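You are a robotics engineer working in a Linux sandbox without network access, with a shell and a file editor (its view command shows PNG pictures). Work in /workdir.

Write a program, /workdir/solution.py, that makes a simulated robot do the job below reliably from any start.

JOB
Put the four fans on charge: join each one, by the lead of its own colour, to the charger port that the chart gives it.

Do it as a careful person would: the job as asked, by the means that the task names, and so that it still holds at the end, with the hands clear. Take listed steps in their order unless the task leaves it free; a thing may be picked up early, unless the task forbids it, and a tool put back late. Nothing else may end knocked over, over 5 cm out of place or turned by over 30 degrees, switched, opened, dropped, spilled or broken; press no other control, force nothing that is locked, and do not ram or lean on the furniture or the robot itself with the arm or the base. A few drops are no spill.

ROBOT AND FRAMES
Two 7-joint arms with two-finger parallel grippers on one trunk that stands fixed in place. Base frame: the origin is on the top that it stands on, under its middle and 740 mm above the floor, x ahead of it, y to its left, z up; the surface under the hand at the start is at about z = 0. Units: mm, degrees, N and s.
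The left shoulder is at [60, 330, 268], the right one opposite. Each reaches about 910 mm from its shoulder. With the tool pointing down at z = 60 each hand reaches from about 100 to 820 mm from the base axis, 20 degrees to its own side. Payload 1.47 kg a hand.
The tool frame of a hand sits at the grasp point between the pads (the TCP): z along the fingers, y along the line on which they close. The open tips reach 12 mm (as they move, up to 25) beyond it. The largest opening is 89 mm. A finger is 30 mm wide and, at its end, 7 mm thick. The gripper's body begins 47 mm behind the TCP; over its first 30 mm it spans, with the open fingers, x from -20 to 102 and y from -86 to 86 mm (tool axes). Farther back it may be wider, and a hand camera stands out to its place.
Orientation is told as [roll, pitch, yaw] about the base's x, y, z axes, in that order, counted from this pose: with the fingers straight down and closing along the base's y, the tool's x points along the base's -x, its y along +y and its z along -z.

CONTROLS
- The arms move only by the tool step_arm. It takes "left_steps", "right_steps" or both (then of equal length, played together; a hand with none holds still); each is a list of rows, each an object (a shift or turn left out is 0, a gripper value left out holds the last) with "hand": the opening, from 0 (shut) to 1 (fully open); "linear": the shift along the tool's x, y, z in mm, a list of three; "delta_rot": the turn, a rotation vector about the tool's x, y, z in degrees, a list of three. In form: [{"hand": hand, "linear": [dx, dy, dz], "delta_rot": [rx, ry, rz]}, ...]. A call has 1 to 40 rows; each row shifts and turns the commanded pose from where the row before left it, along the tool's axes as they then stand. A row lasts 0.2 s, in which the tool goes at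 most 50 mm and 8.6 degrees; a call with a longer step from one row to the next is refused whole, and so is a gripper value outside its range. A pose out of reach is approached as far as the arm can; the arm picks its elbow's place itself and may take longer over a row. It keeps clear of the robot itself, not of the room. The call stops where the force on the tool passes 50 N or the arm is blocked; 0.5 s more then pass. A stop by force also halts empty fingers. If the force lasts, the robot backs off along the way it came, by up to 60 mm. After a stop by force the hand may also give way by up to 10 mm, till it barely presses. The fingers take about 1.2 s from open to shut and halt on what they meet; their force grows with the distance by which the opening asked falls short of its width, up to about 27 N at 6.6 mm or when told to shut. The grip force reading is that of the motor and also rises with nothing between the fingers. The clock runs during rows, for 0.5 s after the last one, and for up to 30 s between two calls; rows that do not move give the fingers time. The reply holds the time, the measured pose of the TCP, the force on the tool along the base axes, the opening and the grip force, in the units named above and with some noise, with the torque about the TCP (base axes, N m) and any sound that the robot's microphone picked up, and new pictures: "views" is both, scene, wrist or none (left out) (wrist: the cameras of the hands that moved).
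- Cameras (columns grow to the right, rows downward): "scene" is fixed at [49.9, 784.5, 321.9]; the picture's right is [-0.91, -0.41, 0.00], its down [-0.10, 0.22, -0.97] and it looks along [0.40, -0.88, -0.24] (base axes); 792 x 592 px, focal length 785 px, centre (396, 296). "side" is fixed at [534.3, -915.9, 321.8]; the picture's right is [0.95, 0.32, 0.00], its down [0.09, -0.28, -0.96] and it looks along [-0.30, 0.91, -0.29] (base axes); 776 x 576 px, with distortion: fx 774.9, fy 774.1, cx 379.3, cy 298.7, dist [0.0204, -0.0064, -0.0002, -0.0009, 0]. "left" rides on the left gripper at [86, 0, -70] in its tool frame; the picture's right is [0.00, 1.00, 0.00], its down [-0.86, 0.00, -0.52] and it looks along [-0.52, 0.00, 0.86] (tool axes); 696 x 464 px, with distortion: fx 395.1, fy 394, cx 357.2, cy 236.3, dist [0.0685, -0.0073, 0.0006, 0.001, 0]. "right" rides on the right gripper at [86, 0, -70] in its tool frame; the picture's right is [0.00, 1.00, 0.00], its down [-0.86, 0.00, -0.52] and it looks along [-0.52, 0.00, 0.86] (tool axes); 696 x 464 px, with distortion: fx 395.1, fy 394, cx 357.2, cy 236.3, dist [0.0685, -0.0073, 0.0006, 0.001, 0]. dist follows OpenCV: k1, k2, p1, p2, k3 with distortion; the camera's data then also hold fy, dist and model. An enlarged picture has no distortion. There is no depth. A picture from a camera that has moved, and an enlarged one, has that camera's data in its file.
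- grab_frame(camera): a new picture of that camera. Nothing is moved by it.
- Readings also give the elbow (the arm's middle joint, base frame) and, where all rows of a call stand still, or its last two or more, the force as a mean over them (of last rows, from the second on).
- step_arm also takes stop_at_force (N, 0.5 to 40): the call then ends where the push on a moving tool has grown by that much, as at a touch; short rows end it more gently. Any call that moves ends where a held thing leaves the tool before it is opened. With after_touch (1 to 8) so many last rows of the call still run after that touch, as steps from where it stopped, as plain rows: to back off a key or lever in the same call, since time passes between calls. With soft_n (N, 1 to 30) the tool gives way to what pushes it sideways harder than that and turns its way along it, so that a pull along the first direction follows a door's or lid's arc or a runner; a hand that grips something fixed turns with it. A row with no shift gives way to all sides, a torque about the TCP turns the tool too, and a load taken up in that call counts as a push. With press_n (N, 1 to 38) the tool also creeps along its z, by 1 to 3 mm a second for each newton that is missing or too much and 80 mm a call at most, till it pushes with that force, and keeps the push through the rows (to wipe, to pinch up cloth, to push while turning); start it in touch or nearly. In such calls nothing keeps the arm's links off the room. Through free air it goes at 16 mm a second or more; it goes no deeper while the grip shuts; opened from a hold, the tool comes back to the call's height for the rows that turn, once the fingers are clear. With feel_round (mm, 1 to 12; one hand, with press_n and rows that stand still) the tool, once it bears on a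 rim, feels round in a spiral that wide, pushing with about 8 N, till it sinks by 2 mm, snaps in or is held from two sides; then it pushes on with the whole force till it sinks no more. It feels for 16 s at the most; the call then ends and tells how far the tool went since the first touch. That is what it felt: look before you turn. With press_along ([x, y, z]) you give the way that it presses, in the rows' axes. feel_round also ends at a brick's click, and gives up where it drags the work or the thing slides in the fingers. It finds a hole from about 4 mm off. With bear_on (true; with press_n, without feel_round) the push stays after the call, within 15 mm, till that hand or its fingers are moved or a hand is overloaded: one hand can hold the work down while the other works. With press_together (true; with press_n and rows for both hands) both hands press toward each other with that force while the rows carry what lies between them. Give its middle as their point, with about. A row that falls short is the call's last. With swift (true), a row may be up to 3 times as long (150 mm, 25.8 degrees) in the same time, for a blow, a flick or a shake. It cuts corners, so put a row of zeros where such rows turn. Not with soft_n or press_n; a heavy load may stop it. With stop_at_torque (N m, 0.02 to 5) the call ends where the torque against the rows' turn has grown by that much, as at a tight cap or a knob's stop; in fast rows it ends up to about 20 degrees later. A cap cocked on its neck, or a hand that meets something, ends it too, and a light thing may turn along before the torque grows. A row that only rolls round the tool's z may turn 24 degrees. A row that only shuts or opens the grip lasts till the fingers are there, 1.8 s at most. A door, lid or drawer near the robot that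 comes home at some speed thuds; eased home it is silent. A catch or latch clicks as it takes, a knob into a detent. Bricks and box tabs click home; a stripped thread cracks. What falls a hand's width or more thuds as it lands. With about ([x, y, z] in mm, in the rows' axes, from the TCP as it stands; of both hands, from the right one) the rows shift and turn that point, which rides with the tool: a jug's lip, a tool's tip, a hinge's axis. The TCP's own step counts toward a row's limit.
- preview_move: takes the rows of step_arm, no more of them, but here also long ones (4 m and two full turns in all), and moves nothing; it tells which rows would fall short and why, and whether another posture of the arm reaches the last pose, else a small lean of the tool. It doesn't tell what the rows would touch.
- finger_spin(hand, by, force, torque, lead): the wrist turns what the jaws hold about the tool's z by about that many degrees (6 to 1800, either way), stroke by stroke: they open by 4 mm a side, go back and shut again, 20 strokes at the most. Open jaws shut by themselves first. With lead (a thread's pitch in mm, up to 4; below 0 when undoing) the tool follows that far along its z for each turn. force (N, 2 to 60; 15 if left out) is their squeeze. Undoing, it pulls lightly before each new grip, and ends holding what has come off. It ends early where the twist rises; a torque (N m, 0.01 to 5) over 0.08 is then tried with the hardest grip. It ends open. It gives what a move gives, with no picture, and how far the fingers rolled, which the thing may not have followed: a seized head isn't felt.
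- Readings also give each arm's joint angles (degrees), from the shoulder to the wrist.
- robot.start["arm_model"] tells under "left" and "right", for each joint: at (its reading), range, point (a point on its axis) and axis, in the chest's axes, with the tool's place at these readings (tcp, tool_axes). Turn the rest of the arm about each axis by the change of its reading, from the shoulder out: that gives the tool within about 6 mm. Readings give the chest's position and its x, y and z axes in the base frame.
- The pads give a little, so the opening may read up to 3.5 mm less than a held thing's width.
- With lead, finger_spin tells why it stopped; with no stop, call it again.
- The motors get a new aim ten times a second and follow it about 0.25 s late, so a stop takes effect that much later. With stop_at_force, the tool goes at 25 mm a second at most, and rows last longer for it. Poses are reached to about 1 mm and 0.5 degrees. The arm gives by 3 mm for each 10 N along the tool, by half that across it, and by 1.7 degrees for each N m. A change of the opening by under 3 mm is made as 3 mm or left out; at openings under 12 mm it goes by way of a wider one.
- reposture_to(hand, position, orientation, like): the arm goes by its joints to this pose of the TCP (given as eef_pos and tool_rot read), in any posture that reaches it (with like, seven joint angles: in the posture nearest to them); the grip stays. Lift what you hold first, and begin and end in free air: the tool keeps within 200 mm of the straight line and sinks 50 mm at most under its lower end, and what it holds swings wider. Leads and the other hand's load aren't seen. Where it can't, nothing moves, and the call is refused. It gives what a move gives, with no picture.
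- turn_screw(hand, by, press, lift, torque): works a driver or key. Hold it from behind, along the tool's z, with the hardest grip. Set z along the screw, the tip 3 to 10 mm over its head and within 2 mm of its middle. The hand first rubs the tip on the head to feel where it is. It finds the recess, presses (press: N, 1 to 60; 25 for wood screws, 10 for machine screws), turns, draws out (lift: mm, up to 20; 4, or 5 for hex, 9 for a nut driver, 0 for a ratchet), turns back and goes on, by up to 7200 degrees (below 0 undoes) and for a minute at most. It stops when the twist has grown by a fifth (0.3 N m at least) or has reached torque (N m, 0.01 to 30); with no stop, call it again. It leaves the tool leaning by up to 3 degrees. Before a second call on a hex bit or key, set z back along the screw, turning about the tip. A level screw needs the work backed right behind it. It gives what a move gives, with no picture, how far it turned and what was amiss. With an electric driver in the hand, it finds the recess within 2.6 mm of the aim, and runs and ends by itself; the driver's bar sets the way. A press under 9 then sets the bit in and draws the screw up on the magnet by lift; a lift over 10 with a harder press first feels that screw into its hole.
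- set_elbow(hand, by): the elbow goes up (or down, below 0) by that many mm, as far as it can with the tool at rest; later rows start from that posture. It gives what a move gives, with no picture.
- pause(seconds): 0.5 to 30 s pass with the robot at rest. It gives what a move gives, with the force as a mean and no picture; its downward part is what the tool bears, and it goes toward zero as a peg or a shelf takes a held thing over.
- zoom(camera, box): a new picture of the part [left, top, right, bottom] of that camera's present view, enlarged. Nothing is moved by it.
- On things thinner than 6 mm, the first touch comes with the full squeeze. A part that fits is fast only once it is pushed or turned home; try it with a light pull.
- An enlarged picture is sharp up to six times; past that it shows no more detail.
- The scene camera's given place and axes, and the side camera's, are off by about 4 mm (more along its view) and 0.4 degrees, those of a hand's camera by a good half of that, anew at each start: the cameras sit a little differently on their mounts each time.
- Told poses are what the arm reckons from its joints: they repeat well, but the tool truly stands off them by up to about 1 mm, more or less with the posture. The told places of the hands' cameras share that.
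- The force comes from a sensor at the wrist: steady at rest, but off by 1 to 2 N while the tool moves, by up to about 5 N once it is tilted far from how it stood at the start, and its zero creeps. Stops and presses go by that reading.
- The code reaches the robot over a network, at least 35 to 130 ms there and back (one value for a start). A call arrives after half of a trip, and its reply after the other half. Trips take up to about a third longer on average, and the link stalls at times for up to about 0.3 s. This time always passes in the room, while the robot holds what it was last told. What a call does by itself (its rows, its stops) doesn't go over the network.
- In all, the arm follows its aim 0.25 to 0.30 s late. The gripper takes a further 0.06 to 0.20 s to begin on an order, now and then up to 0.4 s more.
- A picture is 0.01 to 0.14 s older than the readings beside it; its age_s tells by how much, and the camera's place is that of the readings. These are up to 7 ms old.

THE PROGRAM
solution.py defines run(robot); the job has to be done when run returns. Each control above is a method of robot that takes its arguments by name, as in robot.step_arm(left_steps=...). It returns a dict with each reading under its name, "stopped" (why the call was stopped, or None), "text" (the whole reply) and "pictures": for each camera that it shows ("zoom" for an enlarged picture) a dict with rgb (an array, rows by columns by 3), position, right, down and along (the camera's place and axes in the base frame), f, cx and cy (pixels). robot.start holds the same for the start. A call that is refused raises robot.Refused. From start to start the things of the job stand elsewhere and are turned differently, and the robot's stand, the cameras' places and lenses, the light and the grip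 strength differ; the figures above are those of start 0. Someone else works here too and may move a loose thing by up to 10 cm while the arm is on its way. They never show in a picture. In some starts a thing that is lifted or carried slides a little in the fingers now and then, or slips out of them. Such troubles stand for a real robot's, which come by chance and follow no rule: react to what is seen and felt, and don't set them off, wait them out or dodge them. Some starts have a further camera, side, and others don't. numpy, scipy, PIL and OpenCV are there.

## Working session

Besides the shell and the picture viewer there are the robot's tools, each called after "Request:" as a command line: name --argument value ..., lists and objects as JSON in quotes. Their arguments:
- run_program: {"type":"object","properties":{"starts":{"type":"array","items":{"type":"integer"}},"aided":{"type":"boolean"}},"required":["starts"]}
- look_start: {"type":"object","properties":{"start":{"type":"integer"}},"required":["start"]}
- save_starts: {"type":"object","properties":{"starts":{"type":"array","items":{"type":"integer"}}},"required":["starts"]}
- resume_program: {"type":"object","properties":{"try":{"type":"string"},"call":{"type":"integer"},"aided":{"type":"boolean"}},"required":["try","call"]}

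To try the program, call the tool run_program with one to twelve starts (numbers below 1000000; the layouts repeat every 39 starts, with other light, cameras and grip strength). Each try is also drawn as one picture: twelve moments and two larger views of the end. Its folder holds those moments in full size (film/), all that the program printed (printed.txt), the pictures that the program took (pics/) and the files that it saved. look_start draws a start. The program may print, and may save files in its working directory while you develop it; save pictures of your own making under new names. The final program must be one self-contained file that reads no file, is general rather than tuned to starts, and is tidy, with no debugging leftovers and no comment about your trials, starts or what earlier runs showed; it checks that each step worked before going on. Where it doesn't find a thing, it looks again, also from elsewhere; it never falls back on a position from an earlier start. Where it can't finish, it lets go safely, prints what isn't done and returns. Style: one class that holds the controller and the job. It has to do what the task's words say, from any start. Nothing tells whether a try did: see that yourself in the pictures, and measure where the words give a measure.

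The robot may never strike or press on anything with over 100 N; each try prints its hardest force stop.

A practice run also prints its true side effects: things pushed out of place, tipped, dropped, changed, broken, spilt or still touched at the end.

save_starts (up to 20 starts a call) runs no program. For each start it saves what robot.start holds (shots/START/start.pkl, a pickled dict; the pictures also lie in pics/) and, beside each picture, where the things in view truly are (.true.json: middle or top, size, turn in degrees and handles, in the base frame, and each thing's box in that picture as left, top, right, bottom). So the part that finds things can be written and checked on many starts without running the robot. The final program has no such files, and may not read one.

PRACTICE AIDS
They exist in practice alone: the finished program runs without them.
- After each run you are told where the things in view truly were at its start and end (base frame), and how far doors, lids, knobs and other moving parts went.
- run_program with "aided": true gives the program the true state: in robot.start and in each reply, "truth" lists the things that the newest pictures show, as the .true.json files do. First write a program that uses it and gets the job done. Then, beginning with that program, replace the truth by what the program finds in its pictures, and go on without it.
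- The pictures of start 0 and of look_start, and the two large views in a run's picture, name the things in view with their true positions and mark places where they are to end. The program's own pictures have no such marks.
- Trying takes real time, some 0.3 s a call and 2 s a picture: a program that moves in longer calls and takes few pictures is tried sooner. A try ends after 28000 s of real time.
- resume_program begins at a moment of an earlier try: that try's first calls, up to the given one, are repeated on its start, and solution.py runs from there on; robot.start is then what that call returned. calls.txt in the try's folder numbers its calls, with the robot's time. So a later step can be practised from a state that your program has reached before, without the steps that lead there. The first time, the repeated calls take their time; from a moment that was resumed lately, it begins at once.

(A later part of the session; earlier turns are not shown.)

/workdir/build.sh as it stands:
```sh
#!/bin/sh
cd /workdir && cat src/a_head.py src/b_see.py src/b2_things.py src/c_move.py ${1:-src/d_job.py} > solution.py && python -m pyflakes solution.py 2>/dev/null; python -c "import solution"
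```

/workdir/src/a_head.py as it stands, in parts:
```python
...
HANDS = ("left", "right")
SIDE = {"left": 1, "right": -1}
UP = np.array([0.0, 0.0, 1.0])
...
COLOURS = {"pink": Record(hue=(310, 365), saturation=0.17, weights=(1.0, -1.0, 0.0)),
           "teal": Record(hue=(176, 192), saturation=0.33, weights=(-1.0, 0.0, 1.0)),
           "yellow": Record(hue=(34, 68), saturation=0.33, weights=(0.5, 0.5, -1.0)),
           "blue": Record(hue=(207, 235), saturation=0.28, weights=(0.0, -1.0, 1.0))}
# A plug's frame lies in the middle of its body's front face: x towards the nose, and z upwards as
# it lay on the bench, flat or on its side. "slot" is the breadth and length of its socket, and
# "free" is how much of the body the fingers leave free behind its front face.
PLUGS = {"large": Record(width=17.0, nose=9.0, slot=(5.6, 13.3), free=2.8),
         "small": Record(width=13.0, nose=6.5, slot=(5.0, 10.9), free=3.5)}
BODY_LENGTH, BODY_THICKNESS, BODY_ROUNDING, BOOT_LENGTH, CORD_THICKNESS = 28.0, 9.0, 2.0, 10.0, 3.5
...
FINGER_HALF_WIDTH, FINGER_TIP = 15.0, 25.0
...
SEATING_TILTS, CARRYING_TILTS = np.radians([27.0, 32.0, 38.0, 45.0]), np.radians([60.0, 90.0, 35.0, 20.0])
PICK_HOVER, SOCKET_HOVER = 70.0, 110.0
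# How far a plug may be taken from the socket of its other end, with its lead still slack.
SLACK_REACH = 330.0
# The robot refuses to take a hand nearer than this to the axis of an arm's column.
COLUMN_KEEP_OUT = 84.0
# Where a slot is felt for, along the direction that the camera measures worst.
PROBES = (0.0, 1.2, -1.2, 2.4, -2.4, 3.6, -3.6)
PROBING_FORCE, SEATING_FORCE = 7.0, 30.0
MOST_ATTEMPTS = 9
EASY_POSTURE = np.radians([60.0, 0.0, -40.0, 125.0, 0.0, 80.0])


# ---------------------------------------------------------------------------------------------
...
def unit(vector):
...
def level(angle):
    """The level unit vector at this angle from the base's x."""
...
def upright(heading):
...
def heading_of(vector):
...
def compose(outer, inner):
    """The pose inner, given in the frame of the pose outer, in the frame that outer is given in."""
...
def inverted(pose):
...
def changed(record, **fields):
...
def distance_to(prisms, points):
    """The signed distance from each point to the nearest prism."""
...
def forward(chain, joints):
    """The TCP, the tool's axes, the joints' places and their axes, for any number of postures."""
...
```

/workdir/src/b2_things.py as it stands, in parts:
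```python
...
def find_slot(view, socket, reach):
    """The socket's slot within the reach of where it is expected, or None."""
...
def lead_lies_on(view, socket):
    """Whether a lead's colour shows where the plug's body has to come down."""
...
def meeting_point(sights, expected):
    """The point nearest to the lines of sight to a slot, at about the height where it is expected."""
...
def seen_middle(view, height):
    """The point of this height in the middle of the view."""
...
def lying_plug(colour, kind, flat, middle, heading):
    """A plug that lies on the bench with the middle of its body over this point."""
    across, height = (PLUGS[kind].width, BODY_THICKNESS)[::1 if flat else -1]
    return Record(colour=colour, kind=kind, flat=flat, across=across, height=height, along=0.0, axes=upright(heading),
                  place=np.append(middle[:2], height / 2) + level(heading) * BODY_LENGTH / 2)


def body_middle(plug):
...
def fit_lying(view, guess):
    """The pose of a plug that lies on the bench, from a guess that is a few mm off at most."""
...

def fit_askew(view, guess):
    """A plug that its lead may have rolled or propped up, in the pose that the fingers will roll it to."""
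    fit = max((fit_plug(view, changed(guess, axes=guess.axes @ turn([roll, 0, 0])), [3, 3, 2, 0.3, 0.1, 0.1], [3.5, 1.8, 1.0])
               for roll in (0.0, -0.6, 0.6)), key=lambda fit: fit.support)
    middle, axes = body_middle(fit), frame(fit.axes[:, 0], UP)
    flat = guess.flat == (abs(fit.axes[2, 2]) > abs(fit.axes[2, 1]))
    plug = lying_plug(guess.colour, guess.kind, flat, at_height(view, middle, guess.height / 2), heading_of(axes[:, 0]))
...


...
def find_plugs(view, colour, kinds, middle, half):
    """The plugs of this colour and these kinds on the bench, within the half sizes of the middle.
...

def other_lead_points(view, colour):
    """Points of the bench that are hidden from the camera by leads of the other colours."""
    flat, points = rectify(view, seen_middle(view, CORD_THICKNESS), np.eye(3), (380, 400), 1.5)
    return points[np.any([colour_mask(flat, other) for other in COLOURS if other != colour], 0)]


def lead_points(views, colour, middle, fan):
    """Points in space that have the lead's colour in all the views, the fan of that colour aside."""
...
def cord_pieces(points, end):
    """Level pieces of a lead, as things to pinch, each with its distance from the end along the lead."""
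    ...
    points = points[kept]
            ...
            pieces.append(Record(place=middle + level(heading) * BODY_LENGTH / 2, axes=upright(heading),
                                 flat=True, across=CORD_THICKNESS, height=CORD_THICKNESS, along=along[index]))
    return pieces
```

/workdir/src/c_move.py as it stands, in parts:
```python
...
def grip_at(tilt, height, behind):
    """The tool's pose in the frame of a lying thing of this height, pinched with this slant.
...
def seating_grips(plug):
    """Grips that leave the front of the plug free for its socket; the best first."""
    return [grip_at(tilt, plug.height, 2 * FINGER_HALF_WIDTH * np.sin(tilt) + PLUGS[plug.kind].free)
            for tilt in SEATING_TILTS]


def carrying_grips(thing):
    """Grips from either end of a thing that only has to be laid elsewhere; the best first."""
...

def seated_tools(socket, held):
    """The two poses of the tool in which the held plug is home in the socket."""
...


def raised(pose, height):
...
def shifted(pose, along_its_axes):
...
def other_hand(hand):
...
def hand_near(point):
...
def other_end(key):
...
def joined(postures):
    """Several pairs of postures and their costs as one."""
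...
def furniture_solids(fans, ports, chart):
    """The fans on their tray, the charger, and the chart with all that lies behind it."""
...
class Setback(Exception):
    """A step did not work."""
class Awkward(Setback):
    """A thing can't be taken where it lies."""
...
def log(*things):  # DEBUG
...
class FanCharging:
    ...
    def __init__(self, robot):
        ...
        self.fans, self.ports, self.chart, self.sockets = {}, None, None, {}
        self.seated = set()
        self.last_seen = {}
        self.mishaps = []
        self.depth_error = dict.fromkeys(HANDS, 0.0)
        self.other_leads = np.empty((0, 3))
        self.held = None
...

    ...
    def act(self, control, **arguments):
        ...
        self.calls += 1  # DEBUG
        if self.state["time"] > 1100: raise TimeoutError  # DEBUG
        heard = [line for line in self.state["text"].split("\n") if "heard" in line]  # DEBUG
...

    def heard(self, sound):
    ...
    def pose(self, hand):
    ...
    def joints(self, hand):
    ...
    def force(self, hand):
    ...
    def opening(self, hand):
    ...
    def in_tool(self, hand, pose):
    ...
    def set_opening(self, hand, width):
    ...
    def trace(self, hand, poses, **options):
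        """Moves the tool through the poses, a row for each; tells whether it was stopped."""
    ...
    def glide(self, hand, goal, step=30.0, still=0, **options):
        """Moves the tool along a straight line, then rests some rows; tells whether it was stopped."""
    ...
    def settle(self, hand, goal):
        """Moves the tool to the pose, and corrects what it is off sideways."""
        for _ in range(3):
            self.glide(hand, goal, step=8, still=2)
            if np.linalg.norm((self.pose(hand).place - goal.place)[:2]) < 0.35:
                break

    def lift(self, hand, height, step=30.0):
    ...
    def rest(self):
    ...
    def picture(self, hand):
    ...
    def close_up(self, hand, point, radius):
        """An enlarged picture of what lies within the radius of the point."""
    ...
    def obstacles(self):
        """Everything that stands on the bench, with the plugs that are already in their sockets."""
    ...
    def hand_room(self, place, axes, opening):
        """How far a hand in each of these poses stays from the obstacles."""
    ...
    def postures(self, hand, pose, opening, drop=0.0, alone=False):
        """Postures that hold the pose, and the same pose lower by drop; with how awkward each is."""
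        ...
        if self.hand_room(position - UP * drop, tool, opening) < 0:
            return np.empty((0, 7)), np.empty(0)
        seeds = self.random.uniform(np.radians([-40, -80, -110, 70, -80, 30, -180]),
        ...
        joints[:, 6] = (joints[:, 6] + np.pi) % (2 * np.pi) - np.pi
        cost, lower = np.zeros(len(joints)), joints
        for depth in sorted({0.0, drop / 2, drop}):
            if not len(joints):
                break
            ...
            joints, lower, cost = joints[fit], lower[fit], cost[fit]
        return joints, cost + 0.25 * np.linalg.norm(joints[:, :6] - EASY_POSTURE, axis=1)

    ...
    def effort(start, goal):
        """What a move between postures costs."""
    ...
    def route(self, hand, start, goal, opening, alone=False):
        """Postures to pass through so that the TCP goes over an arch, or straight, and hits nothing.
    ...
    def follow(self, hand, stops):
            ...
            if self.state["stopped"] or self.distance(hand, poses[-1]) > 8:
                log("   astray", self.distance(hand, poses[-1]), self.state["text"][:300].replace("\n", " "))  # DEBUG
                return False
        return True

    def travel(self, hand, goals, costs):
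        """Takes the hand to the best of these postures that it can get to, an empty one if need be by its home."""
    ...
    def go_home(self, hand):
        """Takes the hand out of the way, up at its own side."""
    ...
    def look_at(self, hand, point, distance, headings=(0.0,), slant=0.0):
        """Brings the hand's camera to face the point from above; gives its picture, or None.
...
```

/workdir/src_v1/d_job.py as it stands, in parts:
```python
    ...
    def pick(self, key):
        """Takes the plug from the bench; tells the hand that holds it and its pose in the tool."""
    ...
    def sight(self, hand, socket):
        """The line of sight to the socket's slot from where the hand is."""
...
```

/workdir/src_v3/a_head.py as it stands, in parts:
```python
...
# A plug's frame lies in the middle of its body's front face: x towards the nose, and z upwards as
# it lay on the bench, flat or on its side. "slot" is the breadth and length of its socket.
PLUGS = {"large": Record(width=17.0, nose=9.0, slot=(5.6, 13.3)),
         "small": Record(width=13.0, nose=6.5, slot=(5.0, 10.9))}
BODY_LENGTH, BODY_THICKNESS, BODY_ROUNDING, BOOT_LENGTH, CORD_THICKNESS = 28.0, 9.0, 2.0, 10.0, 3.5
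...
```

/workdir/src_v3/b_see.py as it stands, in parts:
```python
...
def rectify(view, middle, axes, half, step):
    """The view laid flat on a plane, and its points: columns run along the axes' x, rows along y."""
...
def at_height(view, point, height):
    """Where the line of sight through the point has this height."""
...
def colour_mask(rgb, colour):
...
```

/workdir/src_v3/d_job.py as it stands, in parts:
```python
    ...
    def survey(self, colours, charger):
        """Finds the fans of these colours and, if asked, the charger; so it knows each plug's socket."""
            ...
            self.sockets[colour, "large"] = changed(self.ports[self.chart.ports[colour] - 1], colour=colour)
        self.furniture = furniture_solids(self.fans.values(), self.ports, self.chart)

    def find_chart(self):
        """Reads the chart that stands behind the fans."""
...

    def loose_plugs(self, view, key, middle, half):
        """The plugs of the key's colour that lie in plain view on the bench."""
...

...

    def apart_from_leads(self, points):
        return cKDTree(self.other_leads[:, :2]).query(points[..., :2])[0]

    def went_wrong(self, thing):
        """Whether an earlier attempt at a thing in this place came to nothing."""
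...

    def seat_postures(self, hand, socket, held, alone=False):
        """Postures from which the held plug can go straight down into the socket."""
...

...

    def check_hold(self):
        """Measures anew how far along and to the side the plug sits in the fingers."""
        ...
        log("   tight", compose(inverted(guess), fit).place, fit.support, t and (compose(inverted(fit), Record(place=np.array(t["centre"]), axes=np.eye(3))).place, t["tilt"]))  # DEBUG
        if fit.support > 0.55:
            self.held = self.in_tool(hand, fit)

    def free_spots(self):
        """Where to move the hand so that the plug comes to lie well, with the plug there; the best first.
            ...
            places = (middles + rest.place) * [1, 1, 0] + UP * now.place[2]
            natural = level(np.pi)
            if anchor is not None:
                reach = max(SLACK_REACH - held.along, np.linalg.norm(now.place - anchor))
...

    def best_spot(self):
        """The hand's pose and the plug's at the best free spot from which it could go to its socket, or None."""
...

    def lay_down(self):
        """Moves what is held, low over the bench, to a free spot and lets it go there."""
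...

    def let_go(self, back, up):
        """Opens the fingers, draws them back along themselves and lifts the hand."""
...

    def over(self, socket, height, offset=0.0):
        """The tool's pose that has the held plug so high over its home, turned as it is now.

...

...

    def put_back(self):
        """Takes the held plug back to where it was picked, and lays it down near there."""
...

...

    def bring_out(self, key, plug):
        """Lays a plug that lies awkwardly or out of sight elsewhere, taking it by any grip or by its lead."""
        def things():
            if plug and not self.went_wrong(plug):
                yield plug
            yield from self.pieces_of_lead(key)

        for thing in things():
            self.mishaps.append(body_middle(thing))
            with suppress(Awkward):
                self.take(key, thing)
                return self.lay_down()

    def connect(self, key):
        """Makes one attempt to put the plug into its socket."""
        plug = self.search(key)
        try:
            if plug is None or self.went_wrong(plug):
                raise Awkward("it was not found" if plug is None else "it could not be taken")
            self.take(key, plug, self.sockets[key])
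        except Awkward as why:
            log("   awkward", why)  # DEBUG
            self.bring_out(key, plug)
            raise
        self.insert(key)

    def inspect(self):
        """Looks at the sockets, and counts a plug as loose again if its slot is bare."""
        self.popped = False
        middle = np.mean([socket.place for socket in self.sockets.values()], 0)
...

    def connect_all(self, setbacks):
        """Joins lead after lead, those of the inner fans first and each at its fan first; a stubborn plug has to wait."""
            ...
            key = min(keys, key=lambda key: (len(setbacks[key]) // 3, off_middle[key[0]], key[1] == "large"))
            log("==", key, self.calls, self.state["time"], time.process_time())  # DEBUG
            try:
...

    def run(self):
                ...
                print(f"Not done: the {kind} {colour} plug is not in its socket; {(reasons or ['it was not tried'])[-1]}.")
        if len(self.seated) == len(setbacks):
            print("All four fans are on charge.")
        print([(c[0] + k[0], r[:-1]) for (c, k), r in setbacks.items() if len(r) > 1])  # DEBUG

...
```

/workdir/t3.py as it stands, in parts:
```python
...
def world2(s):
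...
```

View /workdir/v/o.png

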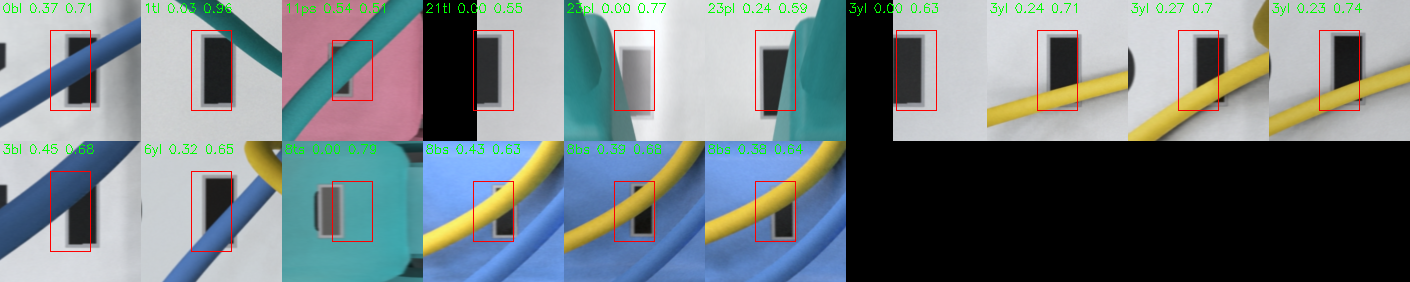

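```bash
cd /workdir && cat > e4.py <<'E'
def edit(p,*pairs):
    s=open(p).read()
    for a,b in pairs:
        assert s.count(a)==1,(s.count(a),a)
        s=s.replace(a,b)
    open(p,'w').write(s)
def between(p,start,end,new):
    s=open(p).read(); assert s.count(start)==1,(s.count(start),start); i=s.index(start); j=s.index(end,i+1)
    open(p,'w').write(s[:i]+new+s[j:])
A,B,B2,C,D=['src/'+n+'.py' for n in ('a_head','b_see','b2_things','c_move','d_job')]
E
cat > /tmp/ed.py <<'E'
from e4 import *
edit(A,('''# it lay on the bench, flat or on its side. "slot" is the breadth and length of its socket, and
# "free" is how much of the body the fingers leave free behind its front face.
PLUGS = {"large": Record(width=17.0, nose=9.0, slot=(5.6, 13.3), free=2.8),
         "small": Record(width=13.0, nose=6.5, slot=(5.0, 10.9), free=3.5)}''','''# it lay on the bench, flat or on its side. "slot" is the breadth and length of its socket.
PLUGS = {"large": Record(width=17.0, nose=9.0, slot=(5.6, 13.3)),
         "small": Record(width=13.0, nose=6.5, slot=(5.0, 10.9))}'''),
('''PICK_HOVER, SOCKET_HOVER = 70.0, 110.0
''','''PICK_HOVER, SOCKET_HOVER = 70.0, 110.0
# How far behind a plug's front face the fingers stay, and how far back they may bear at the most.
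FRONT_LEFT_FREE, REARMOST_GRIP = 3.5, 23.0
'''),
('''# Where a slot is felt for, along the direction that the camera measures worst.
PROBES = (0.0, 1.2, -1.2, 2.4, -2.4, 3.6, -3.6)
PROBING_FORCE, SEATING_FORCE = 7.0, 30.0
MOST_ATTEMPTS = 9
''','''# Where a slot is felt for: aside, and along the direction that the camera measures worst.
PROBES = np.array([(0, 0), (0, 1.2), (0, -1.2), (0, 2.4), (0, -2.4), (1.1, 0.6), (-1.1, -0.6),
                   (1.1, -0.6), (-1.1, 0.6), (0, 3.6), (0, -3.6)])
PROBING_FORCE, SEATING_FORCE = 7.0, 21.0
MOST_ATTEMPTS, MOST_SWEEPS = 12, 3
# The cost of a plan up to which it counts as easy.
EASY_COST = 2.2
'''))
edit(C,('''    return [grip_at(tilt, plug.height, 2 * FINGER_HALF_WIDTH * np.sin(tilt) + PLUGS[plug.kind].free)
            for tilt in SEATING_TILTS]''','''    return [grip_at(tilt, plug.height, min(2 * FINGER_HALF_WIDTH * np.sin(tilt) + FRONT_LEFT_FREE, REARMOST_GRIP))
            for tilt in SEATING_TILTS]'''),
('''def seated_tools(socket, held):''','''def neck_of(plug):
    """The piece of a lying plug's lead just behind its boot, as a thing to pinch."""
    along = BODY_LENGTH + BOOT_LENGTH + 6
    return changed(shifted(plug, [BODY_LENGTH / 2 - along, 0, 0]), across=CORD_THICKNESS, along=along, plug=plug)


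def seated_tools(socket, held):'''),
('''        self.seated = set()
''','''        self.seated, self.jammed = set(), set()
        self.known_seats = {}
'''),
('''        self.mishaps = []
''','''        self.mishaps = []
        self.out_of_reach = {h: [] for h in HANDS}
'''),
('''        """Moves the tool to the pose, and corrects what it is off sideways."""
        for _ in range(3):
            self.glide(hand, goal, step=8, still=2)
            if np.linalg.norm((self.pose(hand).place - goal.place)[:2]) < 0.35:
                break
''','''        """Moves the tool to the pose, and corrects what it is off sideways; tells whether it met something."""
        for _ in range(3):
            if self.glide(hand, goal, step=8, still=2, stop_at_force=10):
                return True
            if np.linalg.norm((self.pose(hand).place - goal.place)[:2]) < 0.35:
                break
        return False
'''),
('''        cost, lower = np.zeros(len(joints)), joints
''','''        cost, lower = np.zeros(len(joints)), joints
        failures = sum(np.linalg.norm(position - place) < 50 for place in self.out_of_reach[hand])
'''),
('''        return joints, cost + 0.25 * np.linalg.norm(joints[:, :6] - EASY_POSTURE, axis=1)''','''        return joints, cost + failures + 0.25 * np.linalg.norm(joints[:, :6] - EASY_POSTURE, axis=1)'''),
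('''self.state["text"][:300].replace("\\n", " "))  # DEBUG
                return False''','''self.state["text"][:300].replace("\\n", " "))  # DEBUG
                self.out_of_reach[hand].append(forward(self.chain[hand], stops[-1])[0])
                self.known_seats.clear()
                return False'''),
('''        if self.state["time"] > 1100:''','''        if self.state["time"] > 1600:'''),
)
edit(B2,('''def fit_askew(view, guess):
    """A plug that its lead may have rolled or propped up, in the pose that the fingers will roll it to."""''','''def fit_askew(view, guess):
    """A plug that its lead has rolled or propped up, in the pose that the fingers will roll it to."""'''),
('''along=0.0, axes=upright(heading),
                  place=np.append(middle[:2], height / 2) + level(heading) * BODY_LENGTH / 2)''','''along=0.0, plug=None,
                  place=np.append(middle[:2], height / 2) + level(heading) * BODY_LENGTH / 2, axes=upright(heading))'''),
('''flat=True, across=CORD_THICKNESS, height=CORD_THICKNESS, along=along[index]))''','''flat=True, across=CORD_THICKNESS, height=CORD_THICKNESS, along=along[index], plug=None))'''),
('''def other_lead_points(view, colour):
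    """Points of the bench that are hidden from the camera by leads of the other colours."""
    flat, points = rectify(view, seen_middle(view, CORD_THICKNESS), np.eye(3), (380, 400), 1.5)
    return points[np.any([colour_mask(flat, other) for other in COLOURS if other != colour], 0)]
''','''def coloured_points(view, colours):
    """Points of the bench that are hidden from the camera by things of these colours."""
    flat, points = rectify(view, seen_middle(view, CORD_THICKNESS), np.eye(3), (380, 400), 1.5)
    mask = np.any([colour_mask(flat, colour) for colour in colours], 0)
    return points[cv2.medianBlur(mask.astype(np.uint8), 3) > 0]
'''))
edit(D,('''        self.furniture = furniture_solids(self.fans.values(), self.ports, self.chart)
''','''        self.furniture = furniture_solids(self.fans.values(), self.ports, self.chart)
        self.known_seats.clear()
'''))
between(D,'''    def loose_plugs(self, view, key, middle, half):''','''    def apart_from_leads(self, points):''','''    def look_over(self, hand, x, y):
        """A picture of the bench around this point; close to the robot, the camera looks back at it."""
        heading, slant = (0, 8) if x > 150 else (180, 28)
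        return self.look_at(hand, np.array([x, y, 0.0]), 400, np.radians(heading + np.array([0, 25, -25])), np.radians(slant))

    def in_plain_view(self, view, points):
        """Whether no obstacle stands between the camera and each of these points of the bench."""
        sights = at_height(view, points[..., None, :], np.arange(5.0, 80, 8)[:, None])
        return distance_to(self.obstacles(), sights).min(-1) > 1

    def loose_plugs(self, view, key, middle, half):
        """The plugs of the key's colour that lie in plain view on the bench."""
        kinds = [kind for colour, kind in (key, other_end(key)) if (colour, kind) not in self.seated]
        return [plug for plug in find_plugs(view, key[0], kinds, middle, half) if self.in_plain_view(view, body_middle(plug))]

    def search(self, key):
        """Looks over the bench from one place after another until it sees the plug; or None."""
        colour, kind = key
        side = np.sign(self.fans[colour].place[1] - np.mean([fan.place[1] for fan in self.fans.values()]))
        spots = [(x, y * sign) for sign in (side, -side)
                 for x, y in ((330, 330), (190, 170), (190, 480), (60, 170), (60, 490), (520, 400), (330, 90))]
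        if key in self.last_seen:
            x, y, _ = self.last_seen[key]
            spots[:0] = [(max(x + ahead, 190), y + aside) for ahead, aside in ((60, 0), (120, 90), (120, -90))]
        doubtful, traces = [], [self.sockets[key].place[None]]
        for x, y in spots:
            view = self.look_over(hand_near((x, y)), x, y)
            if view is None:
                continue
            plugs = self.loose_plugs(view, key, seen_middle(view, 0), (380, 400))
            for plug in plugs: log("   seen", plug.colour, plug.kind, plug.flat, plug.place, np.degrees(heading_of(plug.axes[:, 0])), plug.all)  # DEBUG
            others = [plug for plug in plugs if plug.kind != kind and plug.support > 0.75]
            if others:
                self.last_seen[other_end(key)] = others[0].place
            told_apart = others or other_end(key) in self.seated
            plug = max((plug for plug in plugs if plug.kind == kind and (plug.flat or told_apart)),
                       key=lambda plug: plug.support, default=None)
            if plug and (plug.support > 0.75 or any(np.linalg.norm(plug.place - place) < 6 for place in doubtful)):
                self.last_seen[key] = plug.place
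                self.other_leads = coloured_points(view, set(COLOURS) - {colour})
                return plug
            doubtful += [plug.place] if plug else []
            points = coloured_points(view, [colour])
            traces.append(points[self.in_plain_view(view, points)])
        traces = np.vstack(traces)
        far = np.linalg.norm(traces - self.sockets[other_end(key)].place, axis=1)
        near = np.linalg.norm(traces - (doubtful or [self.last_seen.get(key, np.inf)])[-1], axis=1)
        self.last_seen[key] = traces[near.argmin() if near.min() < 60 else np.argsort(far)[int(0.98 * len(far))]]
        return None

    def pieces_of_lead(self, key):
        """Places where the plug's lead can be pinched, near the plug and away from other leads."""
        end = self.last_seen[key]
        hand, middle = hand_near(end), np.array([max(end[0] + 80, 200), end[1], 0.0])
        views = [self.look_over(hand, middle[0] + x, middle[1] + y) for x, y in ((0, 0), (80, 0), (30, -100 * SIDE[hand]))]
        views = [view for view in views if view]
        points = lead_points(views, key[0], middle, self.fans[key[0]]) if len(views) > 1 else []
        if len(points) < 20:
            return []
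        self.other_leads = coloured_points(views[0], set(COLOURS) - {key[0]})
        pieces = [piece for piece in cord_pieces(points, end) if 20 < piece.along < 260]
        log("   pieces", len(points), end, [(body_middle(p).round(), round(p.along), round(np.degrees(heading_of(p.axes[:, 0])))) for p in pieces])  # DEBUG
        return sorted(pieces, key=lambda piece: abs(piece.along - 45) + 12 * max(14 - self.apart_from_leads(body_middle(piece)), 0))

''')
between(D,'''    def seat_postures(self, hand, socket, held, alone=False):''','''    def check_hold(self):''','''    def seat_postures(self, hand, plug, grip):
        """For both ways round, the postures from which the plug goes straight down into its socket."""
        key = plug.colour, plug.kind
        case = hand, key, plug.flat, grip.tilt, frozenset(self.seated)
        if case not in self.known_seats:
            tools = seated_tools(self.sockets[key], changed(plug, **vars(inverted(grip))))
            self.known_seats[case] = [
                self.postures(hand, raised(tool, SOCKET_HOVER), plug.across + 9, SOCKET_HOVER, alone=True)
                if self.hand_room(tool.place, tool.axes, plug.across) > 0 else NO_POSTURES for tool in tools]
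        return self.known_seats[case]

    def pick_options(self, thing, for_socket):
        """Hands, grips and postures that pick the thing, if asked so that it can go in; the cheapest first."""
        options = []
        for hand in HANDS:
            for rank, grip in enumerate(seating_grips(thing) if for_socket else carrying_grips(thing)):
                seats, seat_costs = joined(self.seat_postures(hand, thing, grip)) if for_socket else NO_POSTURES
                if for_socket and not len(seats):
                    continue
                picks, costs = self.postures(hand, raised(compose(thing, grip), PICK_HOVER),
                                             thing.across + 8, PICK_HOVER, alone=True)
                costs = costs + (0.25 if for_socket else 0.1) * rank + max(0, -SIDE[hand] * thing.place[1]) / 200
                onward = [None] * len(picks)
                if for_socket:
                    further = seat_costs + self.effort(picks[:, None], seats)
                    costs, onward = costs + further.min(1), seats[further.argmin(1)]
                options += [Record(cost=costs[i], hand=hand, grip=grip, pick=picks[i], seat=onward[i])
                            for i in np.argsort(costs)[:6]]
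        return sorted(options, key=lambda option: option.cost)

    def pick_plans(self, thing, for_socket):
        """The options to pick the thing that have a route on to the socket, if one is needed."""
        for option in self.pick_options(thing, for_socket)[:40]:
            if not for_socket or self.route(option.hand, option.pick, option.seat, thing.across + 1, alone=True):
                log("   plan", option.hand, np.degrees(option.grip.tilt), option.cost, np.degrees(option.pick).round(), for_socket and np.degrees(option.seat).round())  # DEBUG
                yield option

    def look_again(self, hand, key, thing):
        """The thing as it lies now: a plug and its neck are looked at from close by."""
        if thing.along:
            return neck_of(self.look_again(hand, key, thing.plug)) if thing.plug else thing
        self.rest()
        view = self.close_up(hand, body_middle(thing), 36)
        fits = [fit_lying(view, thing)] + self.loose_plugs(view, key, body_middle(thing), (50, 50))
        seen = max((fit for fit in fits if fit.kind == thing.kind), key=lambda fit: fit.support)
        log("   lying", seen.flat, seen.support)  # DEBUG
        if seen.support < 0.8 and (askew := fit_askew(view, seen)).support > seen.support + 0.12:
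            seen = askew
        log("   close", seen.kind, seen.flat, seen.place, np.degrees(heading_of(seen.axes[:, 0])), np.degrees(seen.axes[2, 0]), seen.support)  # DEBUG
        if seen.support < 0.66:
            raise Awkward("it did not lie where it had been seen")
        self.last_seen[key] = seen.place
        return seen

    def hover_over(self, key, thing, for_socket):
        """Brings a hand over the thing; tells the plan that it follows, and the thing as it lies now."""
        for _ in range(4):
            for plan in islice(self.pick_plans(thing, for_socket), 6):
                self.go_home(other_hand(plan.hand))
                self.set_opening(plan.hand, thing.across + 18)
                if self.travel(plan.hand, plan.pick[None], np.zeros(1)):
                    break
            else:
                raise Awkward("no hand can take it where it lies")
            planned, thing = thing, self.look_again(plan.hand, key, thing)
            if (thing.flat == planned.flat and np.linalg.norm(thing.place - planned.place) < 5
                    and thing.axes[:, 0] @ planned.axes[:, 0] > 0.995):
                return plan, thing
        raise Awkward("it did not lie still")

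    def straddle(self, hand, grasp, opening, deeper):
        """Lowers the open fingers until they touch; tells how far they stay above the grasp."""
        self.set_opening(hand, opening)
        if not (self.settle(hand, raised(grasp, 18)) or self.glide(hand, raised(grasp, 5), step=4, stop_at_force=6)):
            self.glide(hand, raised(grasp, -deeper), step=1, stop_at_force=4)
        miss = self.pose(hand).place - grasp.place
        log("   touch", miss, self.force(hand))  # DEBUG
        return miss[2] if np.linalg.norm(miss[:2]) < 3 else np.inf

    def take(self, key, thing, for_socket=False):
        """Pinches a plug or a piece of its lead and lifts it; if asked, so that it can go into its socket."""
        plan, thing = self.hover_over(key, thing, for_socket)
        hand, grasp = plan.hand, compose(thing, plan.grip)
        hover, posture = self.pose(hand), self.joints(hand)
        roughly_seen = thing.along and not thing.plug
        roomy = roughly_seen and self.hand_room(grasp.place, grasp.axes, 22) > 0 and self.apart_from_leads(body_middle(thing)) > 12
        above = self.straddle(hand, grasp, 22 if roomy else thing.across + 8, 12 if roughly_seen else 5)
        reached = above < (5.0 if roughly_seen else 3.8)
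        if reached:
            self.lift(hand, 1.5)
            self.set_opening(hand, 0)
            log("   shut", self.pose(hand).place - grasp.place, self.force(hand), self.opening(hand))  # DEBUG
        if not (reached and thing.across - 2.3 < self.opening(hand) < thing.across + 1.5):
            self.picture(hand)  # DEBUG
            if reached:
                self.set_opening(hand, max(thing.across, self.opening(hand)) + 8)
            self.glide(hand, hover, step=15)
            raise Awkward("the fingers did not close on it" if reached else "something lay in the fingers' way")
        place = self.in_tool(hand, thing).place * [1, 0, 1]
        self.held = changed(thing, key=key, hand=hand, place=place, axes=plan.grip.axes.T, grip=plan.grip, posture=posture)
        self.lift(hand, PICK_HOVER if for_socket else 22, step=20)

''')
edit(D,('''        if fit.support > 0.55:
            self.held = self.in_tool(hand, fit)''','''        if fit.support > 0.35:
            self.held = self.in_tool(hand, fit)'''),
('''            natural = level(np.pi)
''','''            usable &= places[:, 0] > 60
            natural = level(np.pi)
'''))
between(D,'''    def best_spot(self):''','''    def lay_down(self):''','''    def hardship(self, plug):
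        """What it costs at the worst to take a plug to its socket, if it turns a little as it is let go."""
        worst = 0.0
        for twist in (0.0, 0.3, -0.3):
            options = self.pick_options(changed(plug, axes=upright(twist) @ plug.axes), True)
            if not options and not twist:
                return np.inf
            worst = max(worst, options[0].cost if options else 9.0)
        return worst

    def best_spot(self):
        """The hand's pose and the plug's at a free spot from which it goes to its socket easily, or None."""
        tried = []
        for tool, plug in self.free_spots():
            if not any(np.linalg.norm(plug.place - other.place) < 65 and plug.axes[:, 0] @ other.axes[:, 0] > 0.9
                       for _, _, other in tried):
                tried.append((self.hardship(plug), tool, plug))
                if tried[-1][0] < EASY_COST or len(tried) == 14:
                    break
        log("   spots", np.array([t[0] for t in tried]))  # DEBUG
        return min(tried, key=lambda spot: spot[0])[1:] if tried else None

''')
between(D,'''    def over(self, socket, height, offset=0.0):''','''    def put_back(self):''','''    def over(self, socket, height, offset=(0.0, 0.0)):
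        """The tool's pose that has the held plug so high over its home, turned as it is now.

        The offset is given aside and along the camera's depth.
        """
        axes, held = self.pose(self.held.hand).axes, shifted(self.held, [0, -offset[0], -offset[1]])
        return raised(max(seated_tools(socket, held), key=lambda tool: np.trace(axes.T @ tool.axes)), height)

    def locate(self, socket):
        """The socket where the lines of sight to its slot meet; whether it was seen, and seen with no lead on it."""
        hand, sights, found, crossed, clear = self.held.hand, [], socket, False, False
        for height, aside in ((SOCKET_HOVER, 0), (40, 0), (75, 25), (75, -25)):
            if self.glide(hand, shifted(self.over(found, height), [0, aside, 0]), still=2, stop_at_force=10):
                return changed(socket, seen=False, crossed=False)
            reach = 4 if any(sight.support > 0.85 for sight in sights) else 12
            view = self.close_up(hand, found.place, reach + 12)
            slot = find_slot(view, found, reach)
            covered = lead_lies_on(view, slot or found)
            crossed, clear = crossed or covered, clear or bool(slot and slot.support > 0.85 and not covered)
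            log("   slot", slot and (slot.place, np.degrees(heading_of(slot.axes[:, 0])).round(1), slot.contrast.round(2), slot.support.round(2)), covered)  # DEBUG
            if slot:
                sights.append(changed(slot, ray=unit(slot.place - view.place)))
                best = max(sights, key=lambda sight: sight.support)
                sights = [sight for sight in sights if np.linalg.norm(sight.place - best.place) < 3]
                found = changed(slot if slot.support > 0.85 else found, place=meeting_point(sights, socket.place))
            if clear and sum(sight.support for sight in sights) > 1.65:
                break
        log("   socket", found.place, crossed and not clear)  # DEBUG
        return changed(found, seen=bool(sights), crossed=crossed and not clear)

    def sweep(self, socket, angle):
        """Draws the plug's nose just over the slot along this line, to push off a lead that lies on it."""
        hand, skim = self.held.hand, self.over(socket, PLUGS[socket.kind].nose)

        def free_run(way):
            runs = np.arange(0.0, 32, 2)
            shifts = runs[:, None] * way
            room = np.minimum(self.hand_room(skim.place + shifts + UP, skim.axes, self.held.across),
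                              distance_to(self.obstacles(), socket.place + shifts + UP * 9) - 7)
            return max(runs[room < 0].min(initial=32) - 2, 0)

        way = max(level(angle), -level(angle), key=free_run)
        start = changed(skim, place=skim.place - way * min(free_run(-way), 12))
        self.settle(hand, raised(start, 10))
        touched = self.glide(hand, raised(start, -2.5), step=1, stop_at_force=2.5)
        height = self.pose(hand).place[2] - skim.place[2] + 1.0 if touched else 1.0
        self.glide(hand, raised(start, height), still=2)
        self.glide(hand, changed(skim, place=skim.place + way * free_run(way) + UP * height), step=3, stop_at_force=4)
        log("   sweep", np.degrees(heading_of(way)), free_run(-way), free_run(way), touched, height, self.pose(hand).place - skim.place, self.force(hand))  # DEBUG
        self.lift(hand, 12)

    def feed(self, depth, unloaded):
        """Moves the held plug down by so much while giving way sideways; tells the push on it then."""
        hand, now = self.held.hand, self.pose(self.held.hand)
        give = np.clip(0.2 * (self.force(hand) - unloaded), -0.7, 0.7)
        self.glide(hand, changed(now, place=now.place + [give[0], give[1], -depth]), still=2)
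        log("      feed", depth, self.pose(hand).place - self.aim.place, self.force(hand) - unloaded, "SNAP" * self.heard("snap"))  # DEBUG
        return (self.force(hand) - unloaded)[2]

    def ease_off(self, unloaded, height=-np.inf):
        """Draws the hand back until it hardly pushes and is above the height; tells the push that is left."""
        hand = self.held.hand
        push = (self.force(hand) - unloaded)[2]
        for _ in range(20):
            if push < 1.5 and self.pose(hand).place[2] > height:
                break
            push = self.feed(-np.clip(0.3 * push, 2.0 if np.isfinite(height) else 1.0, 4.0), unloaded)
        return push

    def press_home(self, unloaded):
        """Takes a plug that has caught in its socket short of home higher up, and pushes it the rest of the way."""
        hand = self.held.hand
        for limit in (4.0, SEATING_FORCE + 6):
            for _ in range(14):
                if self.feed(1.5, unloaded) > limit or self.heard("snap"):
                    break
            snapped = self.heard("snap")
            self.ease_off(unloaded)
            if snapped:
                return
            self.set_opening(hand, self.held.across + 4)
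            self.lift(hand, 3)
            self.set_opening(hand, 0)
        self.jammed.add(self.held.key)

    def push(self, socket, offset, height, rim_error):
        """Feels from this height over the rim whether the nose enters, and if so pushes it home.

        A socket yields under the nose and its rim does not. Tells whether the plug is in, whether
        something lay in its way, and how high over the rim it first met anything.
        """
        hand, rim = self.held.hand, self.over(socket, PLUGS[socket.kind].nose, offset)
        self.aim = self.over(socket, 0)  # DEBUG
        if self.settle(hand, raised(rim, height)):
            return False, True, height
        unloaded, pushes, heights, snapped = self.force(hand), [0.0], [height], False
        log("   push", offset, self.pose(hand).place - self.aim.place)  # DEBUG

        def height_at(push):
            return np.interp(push, np.maximum.accumulate(pushes), heights)

        while not snapped and pushes[-1] < SEATING_FORCE and heights[-1] > -15 and len(pushes) < 45:
            firm = max(pushes) > PROBING_FORCE
            if firm and (height_at(2.0) - height_at(PROBING_FORCE) < 1.0 or height_at(2.0) > rim_error):
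                break
            pushes.append(self.feed(2.0 if firm or heights[-1] > 3 and max(pushes) < 1 else 1.0, unloaded))
            heights.append(self.pose(hand).place[2] - rim.place[2])
            snapped = self.heard("snap")
        met, stiff = height_at(2.0), max(pushes) >= SEATING_FORCE
        left = self.ease_off(unloaded, -np.inf if snapped else rim.place[2] + max(met, 0) + 1)
        log("   pushed", offset, snapped, met, met - height_at(PROBING_FORCE), max(pushes), heights[-1], self.pose(hand).place - self.aim.place, left)  # DEBUG
        caught = not snapped and max(pushes) > 14 and left < -1.0
        if caught:
            self.press_home(unloaded)
        return snapped or caught, met > rim_error or stiff and met - heights[-1] > 2.5, met

    def seat(self, socket, rim_error):
        """Feels for the slot around where it was seen; tells whether the plug is in, or else was blocked."""
        hand, height = self.held.hand, 6.0
        for probe in PROBES + [0, self.depth_error[hand]]:
            is_in, blocked, met = self.push(socket, probe, height, rim_error)
            if is_in:
                found = (self.pose(hand).place - self.over(socket, 0).place) @ compose(self.pose(hand), self.held).axes[:, 2]
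                self.depth_error[hand] += 0.6 * np.clip(found - self.depth_error[hand], -2, 2)
                log("   depth", found, self.depth_error)  # DEBUG
            if is_in or blocked:
                return is_in
            height = max(met, 0) + 2
        self.picture(hand)  # DEBUG
        raise Setback("it did not find its way in")

    def insert(self, key):
        """Takes the held plug to its socket, clears that if need be, pushes the plug home and lets go."""
        held, hand = self.held, self.held.hand
        self.check_hold()
        if not self.travel(hand, *joined(self.seat_postures(hand, held, held.grip))):
            raise Setback("its socket could not be reached")
        for swept in range(MOST_SWEEPS + 1):
            socket = self.locate(self.sockets[key])
            if socket.seen and (swept == MOST_SWEEPS or not socket.crossed):
                self.check_hold()
                if self.seat(socket, 1.2 + 0.6 * swept):
                    self.sockets[key] = socket
                    self.seated.add(key)
                    return self.let_go(55, 65)
            if swept == MOST_SWEEPS or not (socket.seen or socket.crossed):
                break
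            for angle in (45, 135):
                self.sweep(socket, heading_of(socket.axes[:, 0]) + np.radians(angle + 45 * swept))
        if socket.seen:
            raise Setback("something lay on its socket")
        self.put_back()
        self.survey([key[0]] if key[1] == "small" else [], charger=key[1] == "large")
        raise Setback("its socket was not where it had been")

''')
between(D,'''    def bring_out(self, key, plug):''','''    def inspect(self):''','''    def bring_out(self, key, plug):
        """Lays a plug that lies awkwardly or out of sight elsewhere, taking it by any grip or by its lead."""
        def things():
            if plug:
                yield from (plug, neck_of(plug))
            yield from self.pieces_of_lead(key)

        for thing in things():
            if not self.went_wrong(thing):
                self.mishaps.append(body_middle(thing))
                with suppress(Awkward):
                    self.take(key, thing)
                    return self.lay_down()
        self.mishaps.clear()

    def connect(self, key):
        """Makes one attempt to put the plug into its socket."""
        plug = self.search(key)
        try:
            if plug is None:
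                raise Awkward("it was not found")
            self.take(key, plug, for_socket=True)
        except Awkward as why:
            log("   awkward", why)  # DEBUG
            self.bring_out(key, plug)
            raise
        self.insert(key)

''')
between(D,'''    def connect_all(self, setbacks):''','''            log("==", key''','''    def ways_in(self, key, seated):
        """In how many ways the hands can easily put the plug in while these others are in their sockets."""
        self.seated, before = seated, self.seated
        plug = lying_plug(*key, True, np.zeros(3), 0.0)
        ways = {(hand, way) for hand in HANDS for grip in seating_grips(plug)
                for way, (_, costs) in enumerate(self.seat_postures(hand, plug, grip)) if (costs < EASY_COST / 2).any()}
        self.seated = before
        return len(ways)

    def order_of_leads(self):
        """The colours in their order: first those that the other plugs would hem in, then the inner fans."""
        middle = np.mean([fan.place for fan in self.fans.values()], 0)
        hemmed_in = {key[0] for key in self.sockets
                     if self.ways_in(key, set(self.sockets) - {key}) < min(self.ways_in(key, set()), 2)}
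        return sorted(COLOURS, key=lambda colour: (colour not in hemmed_in, np.linalg.norm(self.fans[colour].place - middle)))

    def connect_all(self, setbacks):
        """Joins lead after lead, each at its fan first; a stubborn plug has to wait for the others."""
        order = self.order_of_leads()
        log("order", order)  # DEBUG
        while True:
            keys = [key for key in self.sockets if key not in self.seated and len(setbacks[key]) < MOST_ATTEMPTS]
            if not keys:
                return
            key = min(keys, key=lambda key: (len(setbacks[key]) // 4, order.index(key[0]), key[1] == "large"))
''')
edit(D,('''        if len(self.seated) == len(setbacks):
            print("All''','''            elif (colour, kind) in self.jammed:
                print(f"Not done: the {kind} {colour} plug is caught in its socket short of home.")
        if len(self.seated - self.jammed) == len(setbacks):
            print("All'''))
edit(A,('''EASY_POSTURE = np.radians([60.0, 0.0, -40.0, 125.0, 0.0, 80.0])
''','''EASY_POSTURE = np.radians([60.0, 0.0, -40.0, 125.0, 0.0, 80.0])
NO_POSTURES = np.empty((0, 7)), np.empty(0)
'''))
edit(C,('''            return np.empty((0, 7)), np.empty(0)''','''            return NO_POSTURES'''))
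E
PYTHONPATH=. python /tmp/ed.py && ./build.sh && cat > m25.py <<'E'
from t3 import *
import sys
for s in map(int,sys.argv[1:]):
    j,P,x0,yc=world2(s); j.fans={c:j.sockets[c,'small'] for c in S.COLOURS}; t=time.time()
    order=j.order_of_leads(); o=f'{s} {x0:.0f} {yc:.0f} {time.time()-t:.0f}s'
    for c in order:
        for k in ('small','large'):
            key=c,k; o+=f' {c[0]}{k[0]}'
            if key in P:
                pl=next(j.pick_plans(P[key],True),None); o+=':'+(f'{pl.hand[0]}{np.degrees(pl.grip.tilt):.0f}/{pl.cost:.1f}' if pl else 'NONE')
            j.seated.add(key)
    print(o,flush=True)
E
(python m25.py $(seq 0 2 28) > v/a.txt & python m25.py $(seq 1 2 27) > v/b.txt; wait); sort -n v/a.txt v/b.txt
```

```text
Still running in the background as job /tmp/bash_jobs.1000/77ec7319248b (pid 6459).
```

```bash
cd /workdir && cat v/a.txt v/b.txt; top -bn1 | head -12; env | grep -i thread
```

```text
0 432 -50 25s ts:l38/2.2 tl:l38/2.1 ys:r45/2.2 yl:r38/1.6 ps:l27/1.4 pl:l27/1.6 bs:r32/1.3 bl:r27/0.9
2 432 50 30s ps:l32/1.4 pl:l27/1.0 ts:l27/1.2 tl:NONE ys:r32/1.7 yl:r38/2.0 bs:r32/1.5 bl:r27/1.3
4 432 50 30s ps:l32/1.3 pl:l27/0.9 ts:l27/1.4 tl:l27/1.0 ys:r45/2.3 yl:r45/2.3 bs:r32/1.3 bl:r27/0.9
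6 432 50 29s ps:l32/1.4 pl:l27/1.0 ts:l32/1.4 tl:l27/0.9 ys:r32/1.6 yl:r27/1.1 bs:r27/1.3 bl:r27/1.0
8 432 -50 26s ts:l45/2.4 tl:l38/1.6 ys:r32/1.6 yl:r38/1.9 ps:l27/1.3 pl:l27/1.5 bs:r32/1.3 bl:r27/0.8
10 382 -100 20s ps:l27/1.4 pl:l27/1.1 ts:l38/2.0 tl:l27/1.3 ys:r32/1.3 yl:r32/1.5 bs:r32/1.2 bl:r27/0.9
12 432 100 28s ps:l32/1.3 pl:l27/1.0 ts:l32/1.4 tl:l32/1.1 ys:r27/1.5 yl:r32/1.6 bs:r32/1.3 bl:r27/0.9
14 432 -50 28s ts:l38/2.1 tl:l38/2.0 ys:r27/1.4 yl:r27/1.0 ps:l27/1.4 pl:l27/1.5 bs:r32/1.4 bl:r27/1.0
16 282 -50 17s ps:l32/1.2 pl:l27/0.9 ts:l38/1.8 tl:l27/1.0 ys:r38/2.6 yl:r38/2.8 bs:r32/1.2 bl:r27/1.1
18 432 50 34s ps:l32/1.3 pl:l27/0.8 ts:l32/1.4 tl:l27/0.9 ys:r32/1.4 yl:r32/1.3 bs:r32/1.3 bl:r27/0.8
20 432 0 33s ts:l27/1.2 tl:l27/1.3 ys:r38/1.9 yl:r38/1.8 ps:l32/1.3 pl:l32/2.3 bs:r27/1.2 bl:r27/1.0
22 432 -50 33s ts:l27/1.4 tl:l27/1.2 ys:r27/1.2 yl:r27/1.3 ps:l27/1.2 pl:l27/1.3 bs:r32/1.3 bl:r27/0.9
24 432 -100 29s ts:l27/1.5 tl:l27/1.3 ys:r32/1.3 yl:r32/1.1 ps:l27/1.2 pl:NONE bs:r32/1.3 bl:r27/0.9
1 432 50 29s ps:l32/1.3 pl:l27/1.0 ts:l27/1.2 tl:l27/1.2 ys:r27/1.4 yl:r27/1.2 bs:r32/1.4 bl:r27/1.0
3 432 50 29s ps:l32/1.3 pl:l27/0.9 ts:l27/1.3 tl:l27/1.0 ys:r32/1.5 yl:r27/1.1 bs:r27/1.4 bl:r27/1.3
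5 382 -100 25s ps:l32/1.4 pl:l27/1.0 ts:l27/1.4 tl:l27/1.4 ys:r32/1.3 yl:r27/1.1 bs:r32/1.2 bl:r27/0.9
7 432 50 29s ps:l32/1.3 pl:l27/1.0 ts:l27/1.3 tl:l27/0.9 ys:r27/1.5 yl:r27/1.1 bs:r32/1.3 bl:r27/1.0
9 432 100 27s ps:l32/1.4 pl:l27/1.0 ts:l32/1.3 tl:l27/0.8 ys:r27/1.5 yl:r27/1.5 bs:r32/1.3 bl:r27/1.0
11 432 -50 25s ts:l45/2.3 tl:l45/2.2 ys:r32/1.5 yl:r38/1.7 ps:l27/1.3 pl:l27/1.4 bs:r32/1.4 bl:r27/1.0
13 382 0 25s ts:l27/1.4 tl:l32/1.3 ys:r32/1.4 yl:r27/1.2 ps:l32/1.2 pl:l27/2.1 bs:r32/1.3 bl:r27/1.1
15 432 0 29s ts:l38/1.7 tl:l38/1.4 ys:r27/1.2 yl:r32/1.5 ps:l32/1.3 pl:l27/1.8 bs:r32/1.3 bl:r27/0.9
17 432 -50 27s ts:l45/2.4 tl:l32/1.2 ys:r27/1.3 yl:r27/1.1 ps:l27/1.4 pl:l27/1.4 bs:r32/1.3 bl:r27/0.9
19 432 50 32s ps:l32/1.5 pl:l27/1.1 ts:NONE tl:l32/1.1 ys:r27/1.3 yl:r27/1.2 bs:r32/1.3 bl:r27/0.9
21 332 50 22s ps:NONE pl:NONE ts:l38/1.9 tl:NONE ys:r27/1.7 yl:r27/1.5 bs:r32/1.5 bl:r27/1.2
23 432 150 28s ps:l32/1.5 pl:l27/0.9 ts:NONE tl:l38/1.4 ys:r27/1.3 yl:r27/1.2 bs:r27/1.5 bl:r32/1.5
25 432 0 31s ts:l27/1.3 tl:l27/1.3 ys:r32/1.3 yl:r38/1.5 ps:l27/1.4 pl:l27/1.5 bs:r32/1.3 bl:r27/0.9
top - 16:20:54 up  6:41,  0 users,  load average: 2.07, 1.82, 1.24
Tasks: 84 total, 3 running, 81 sleep, 0 d-sleep, 0 stopped, 0 zombie
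%Cpu(s): 97.7 us,  2.3 sy,  0.0 ni,  0.0 id,  0.0 wa,  0.0 hi,  0.0 si,  0.0 st 
MiB Mem :   3984.7 total,   3341.0 free,    512.4 used,    363.5 buff/cache     
MiB Swap:      0.0 total,      0.0 free,      0.0 used.   3472.4 avail Mem 

  PID USER      PR  NI    VIRT    RES    SHR S  %CPU  %MEM     TIME+ COMMAND
 6472 agent     20   0  529844 130076  52060 R  98.6   3.2   9:53.18 python3.13
 6475 agent     20   0  529872 130152  52116 R  98.6   3.2   9:56.04 python3.13
    1 root      10 -10   68504  13860   9984 S   0.0   0.3   2:44.06 process_a+
    2 root      20   0       0      0      0 S   0.0   0.0   0:00.00 kthreadd
    3 root      20   0       0      0      0 S   0.0   0.0   0:00.00 pool_work+
```

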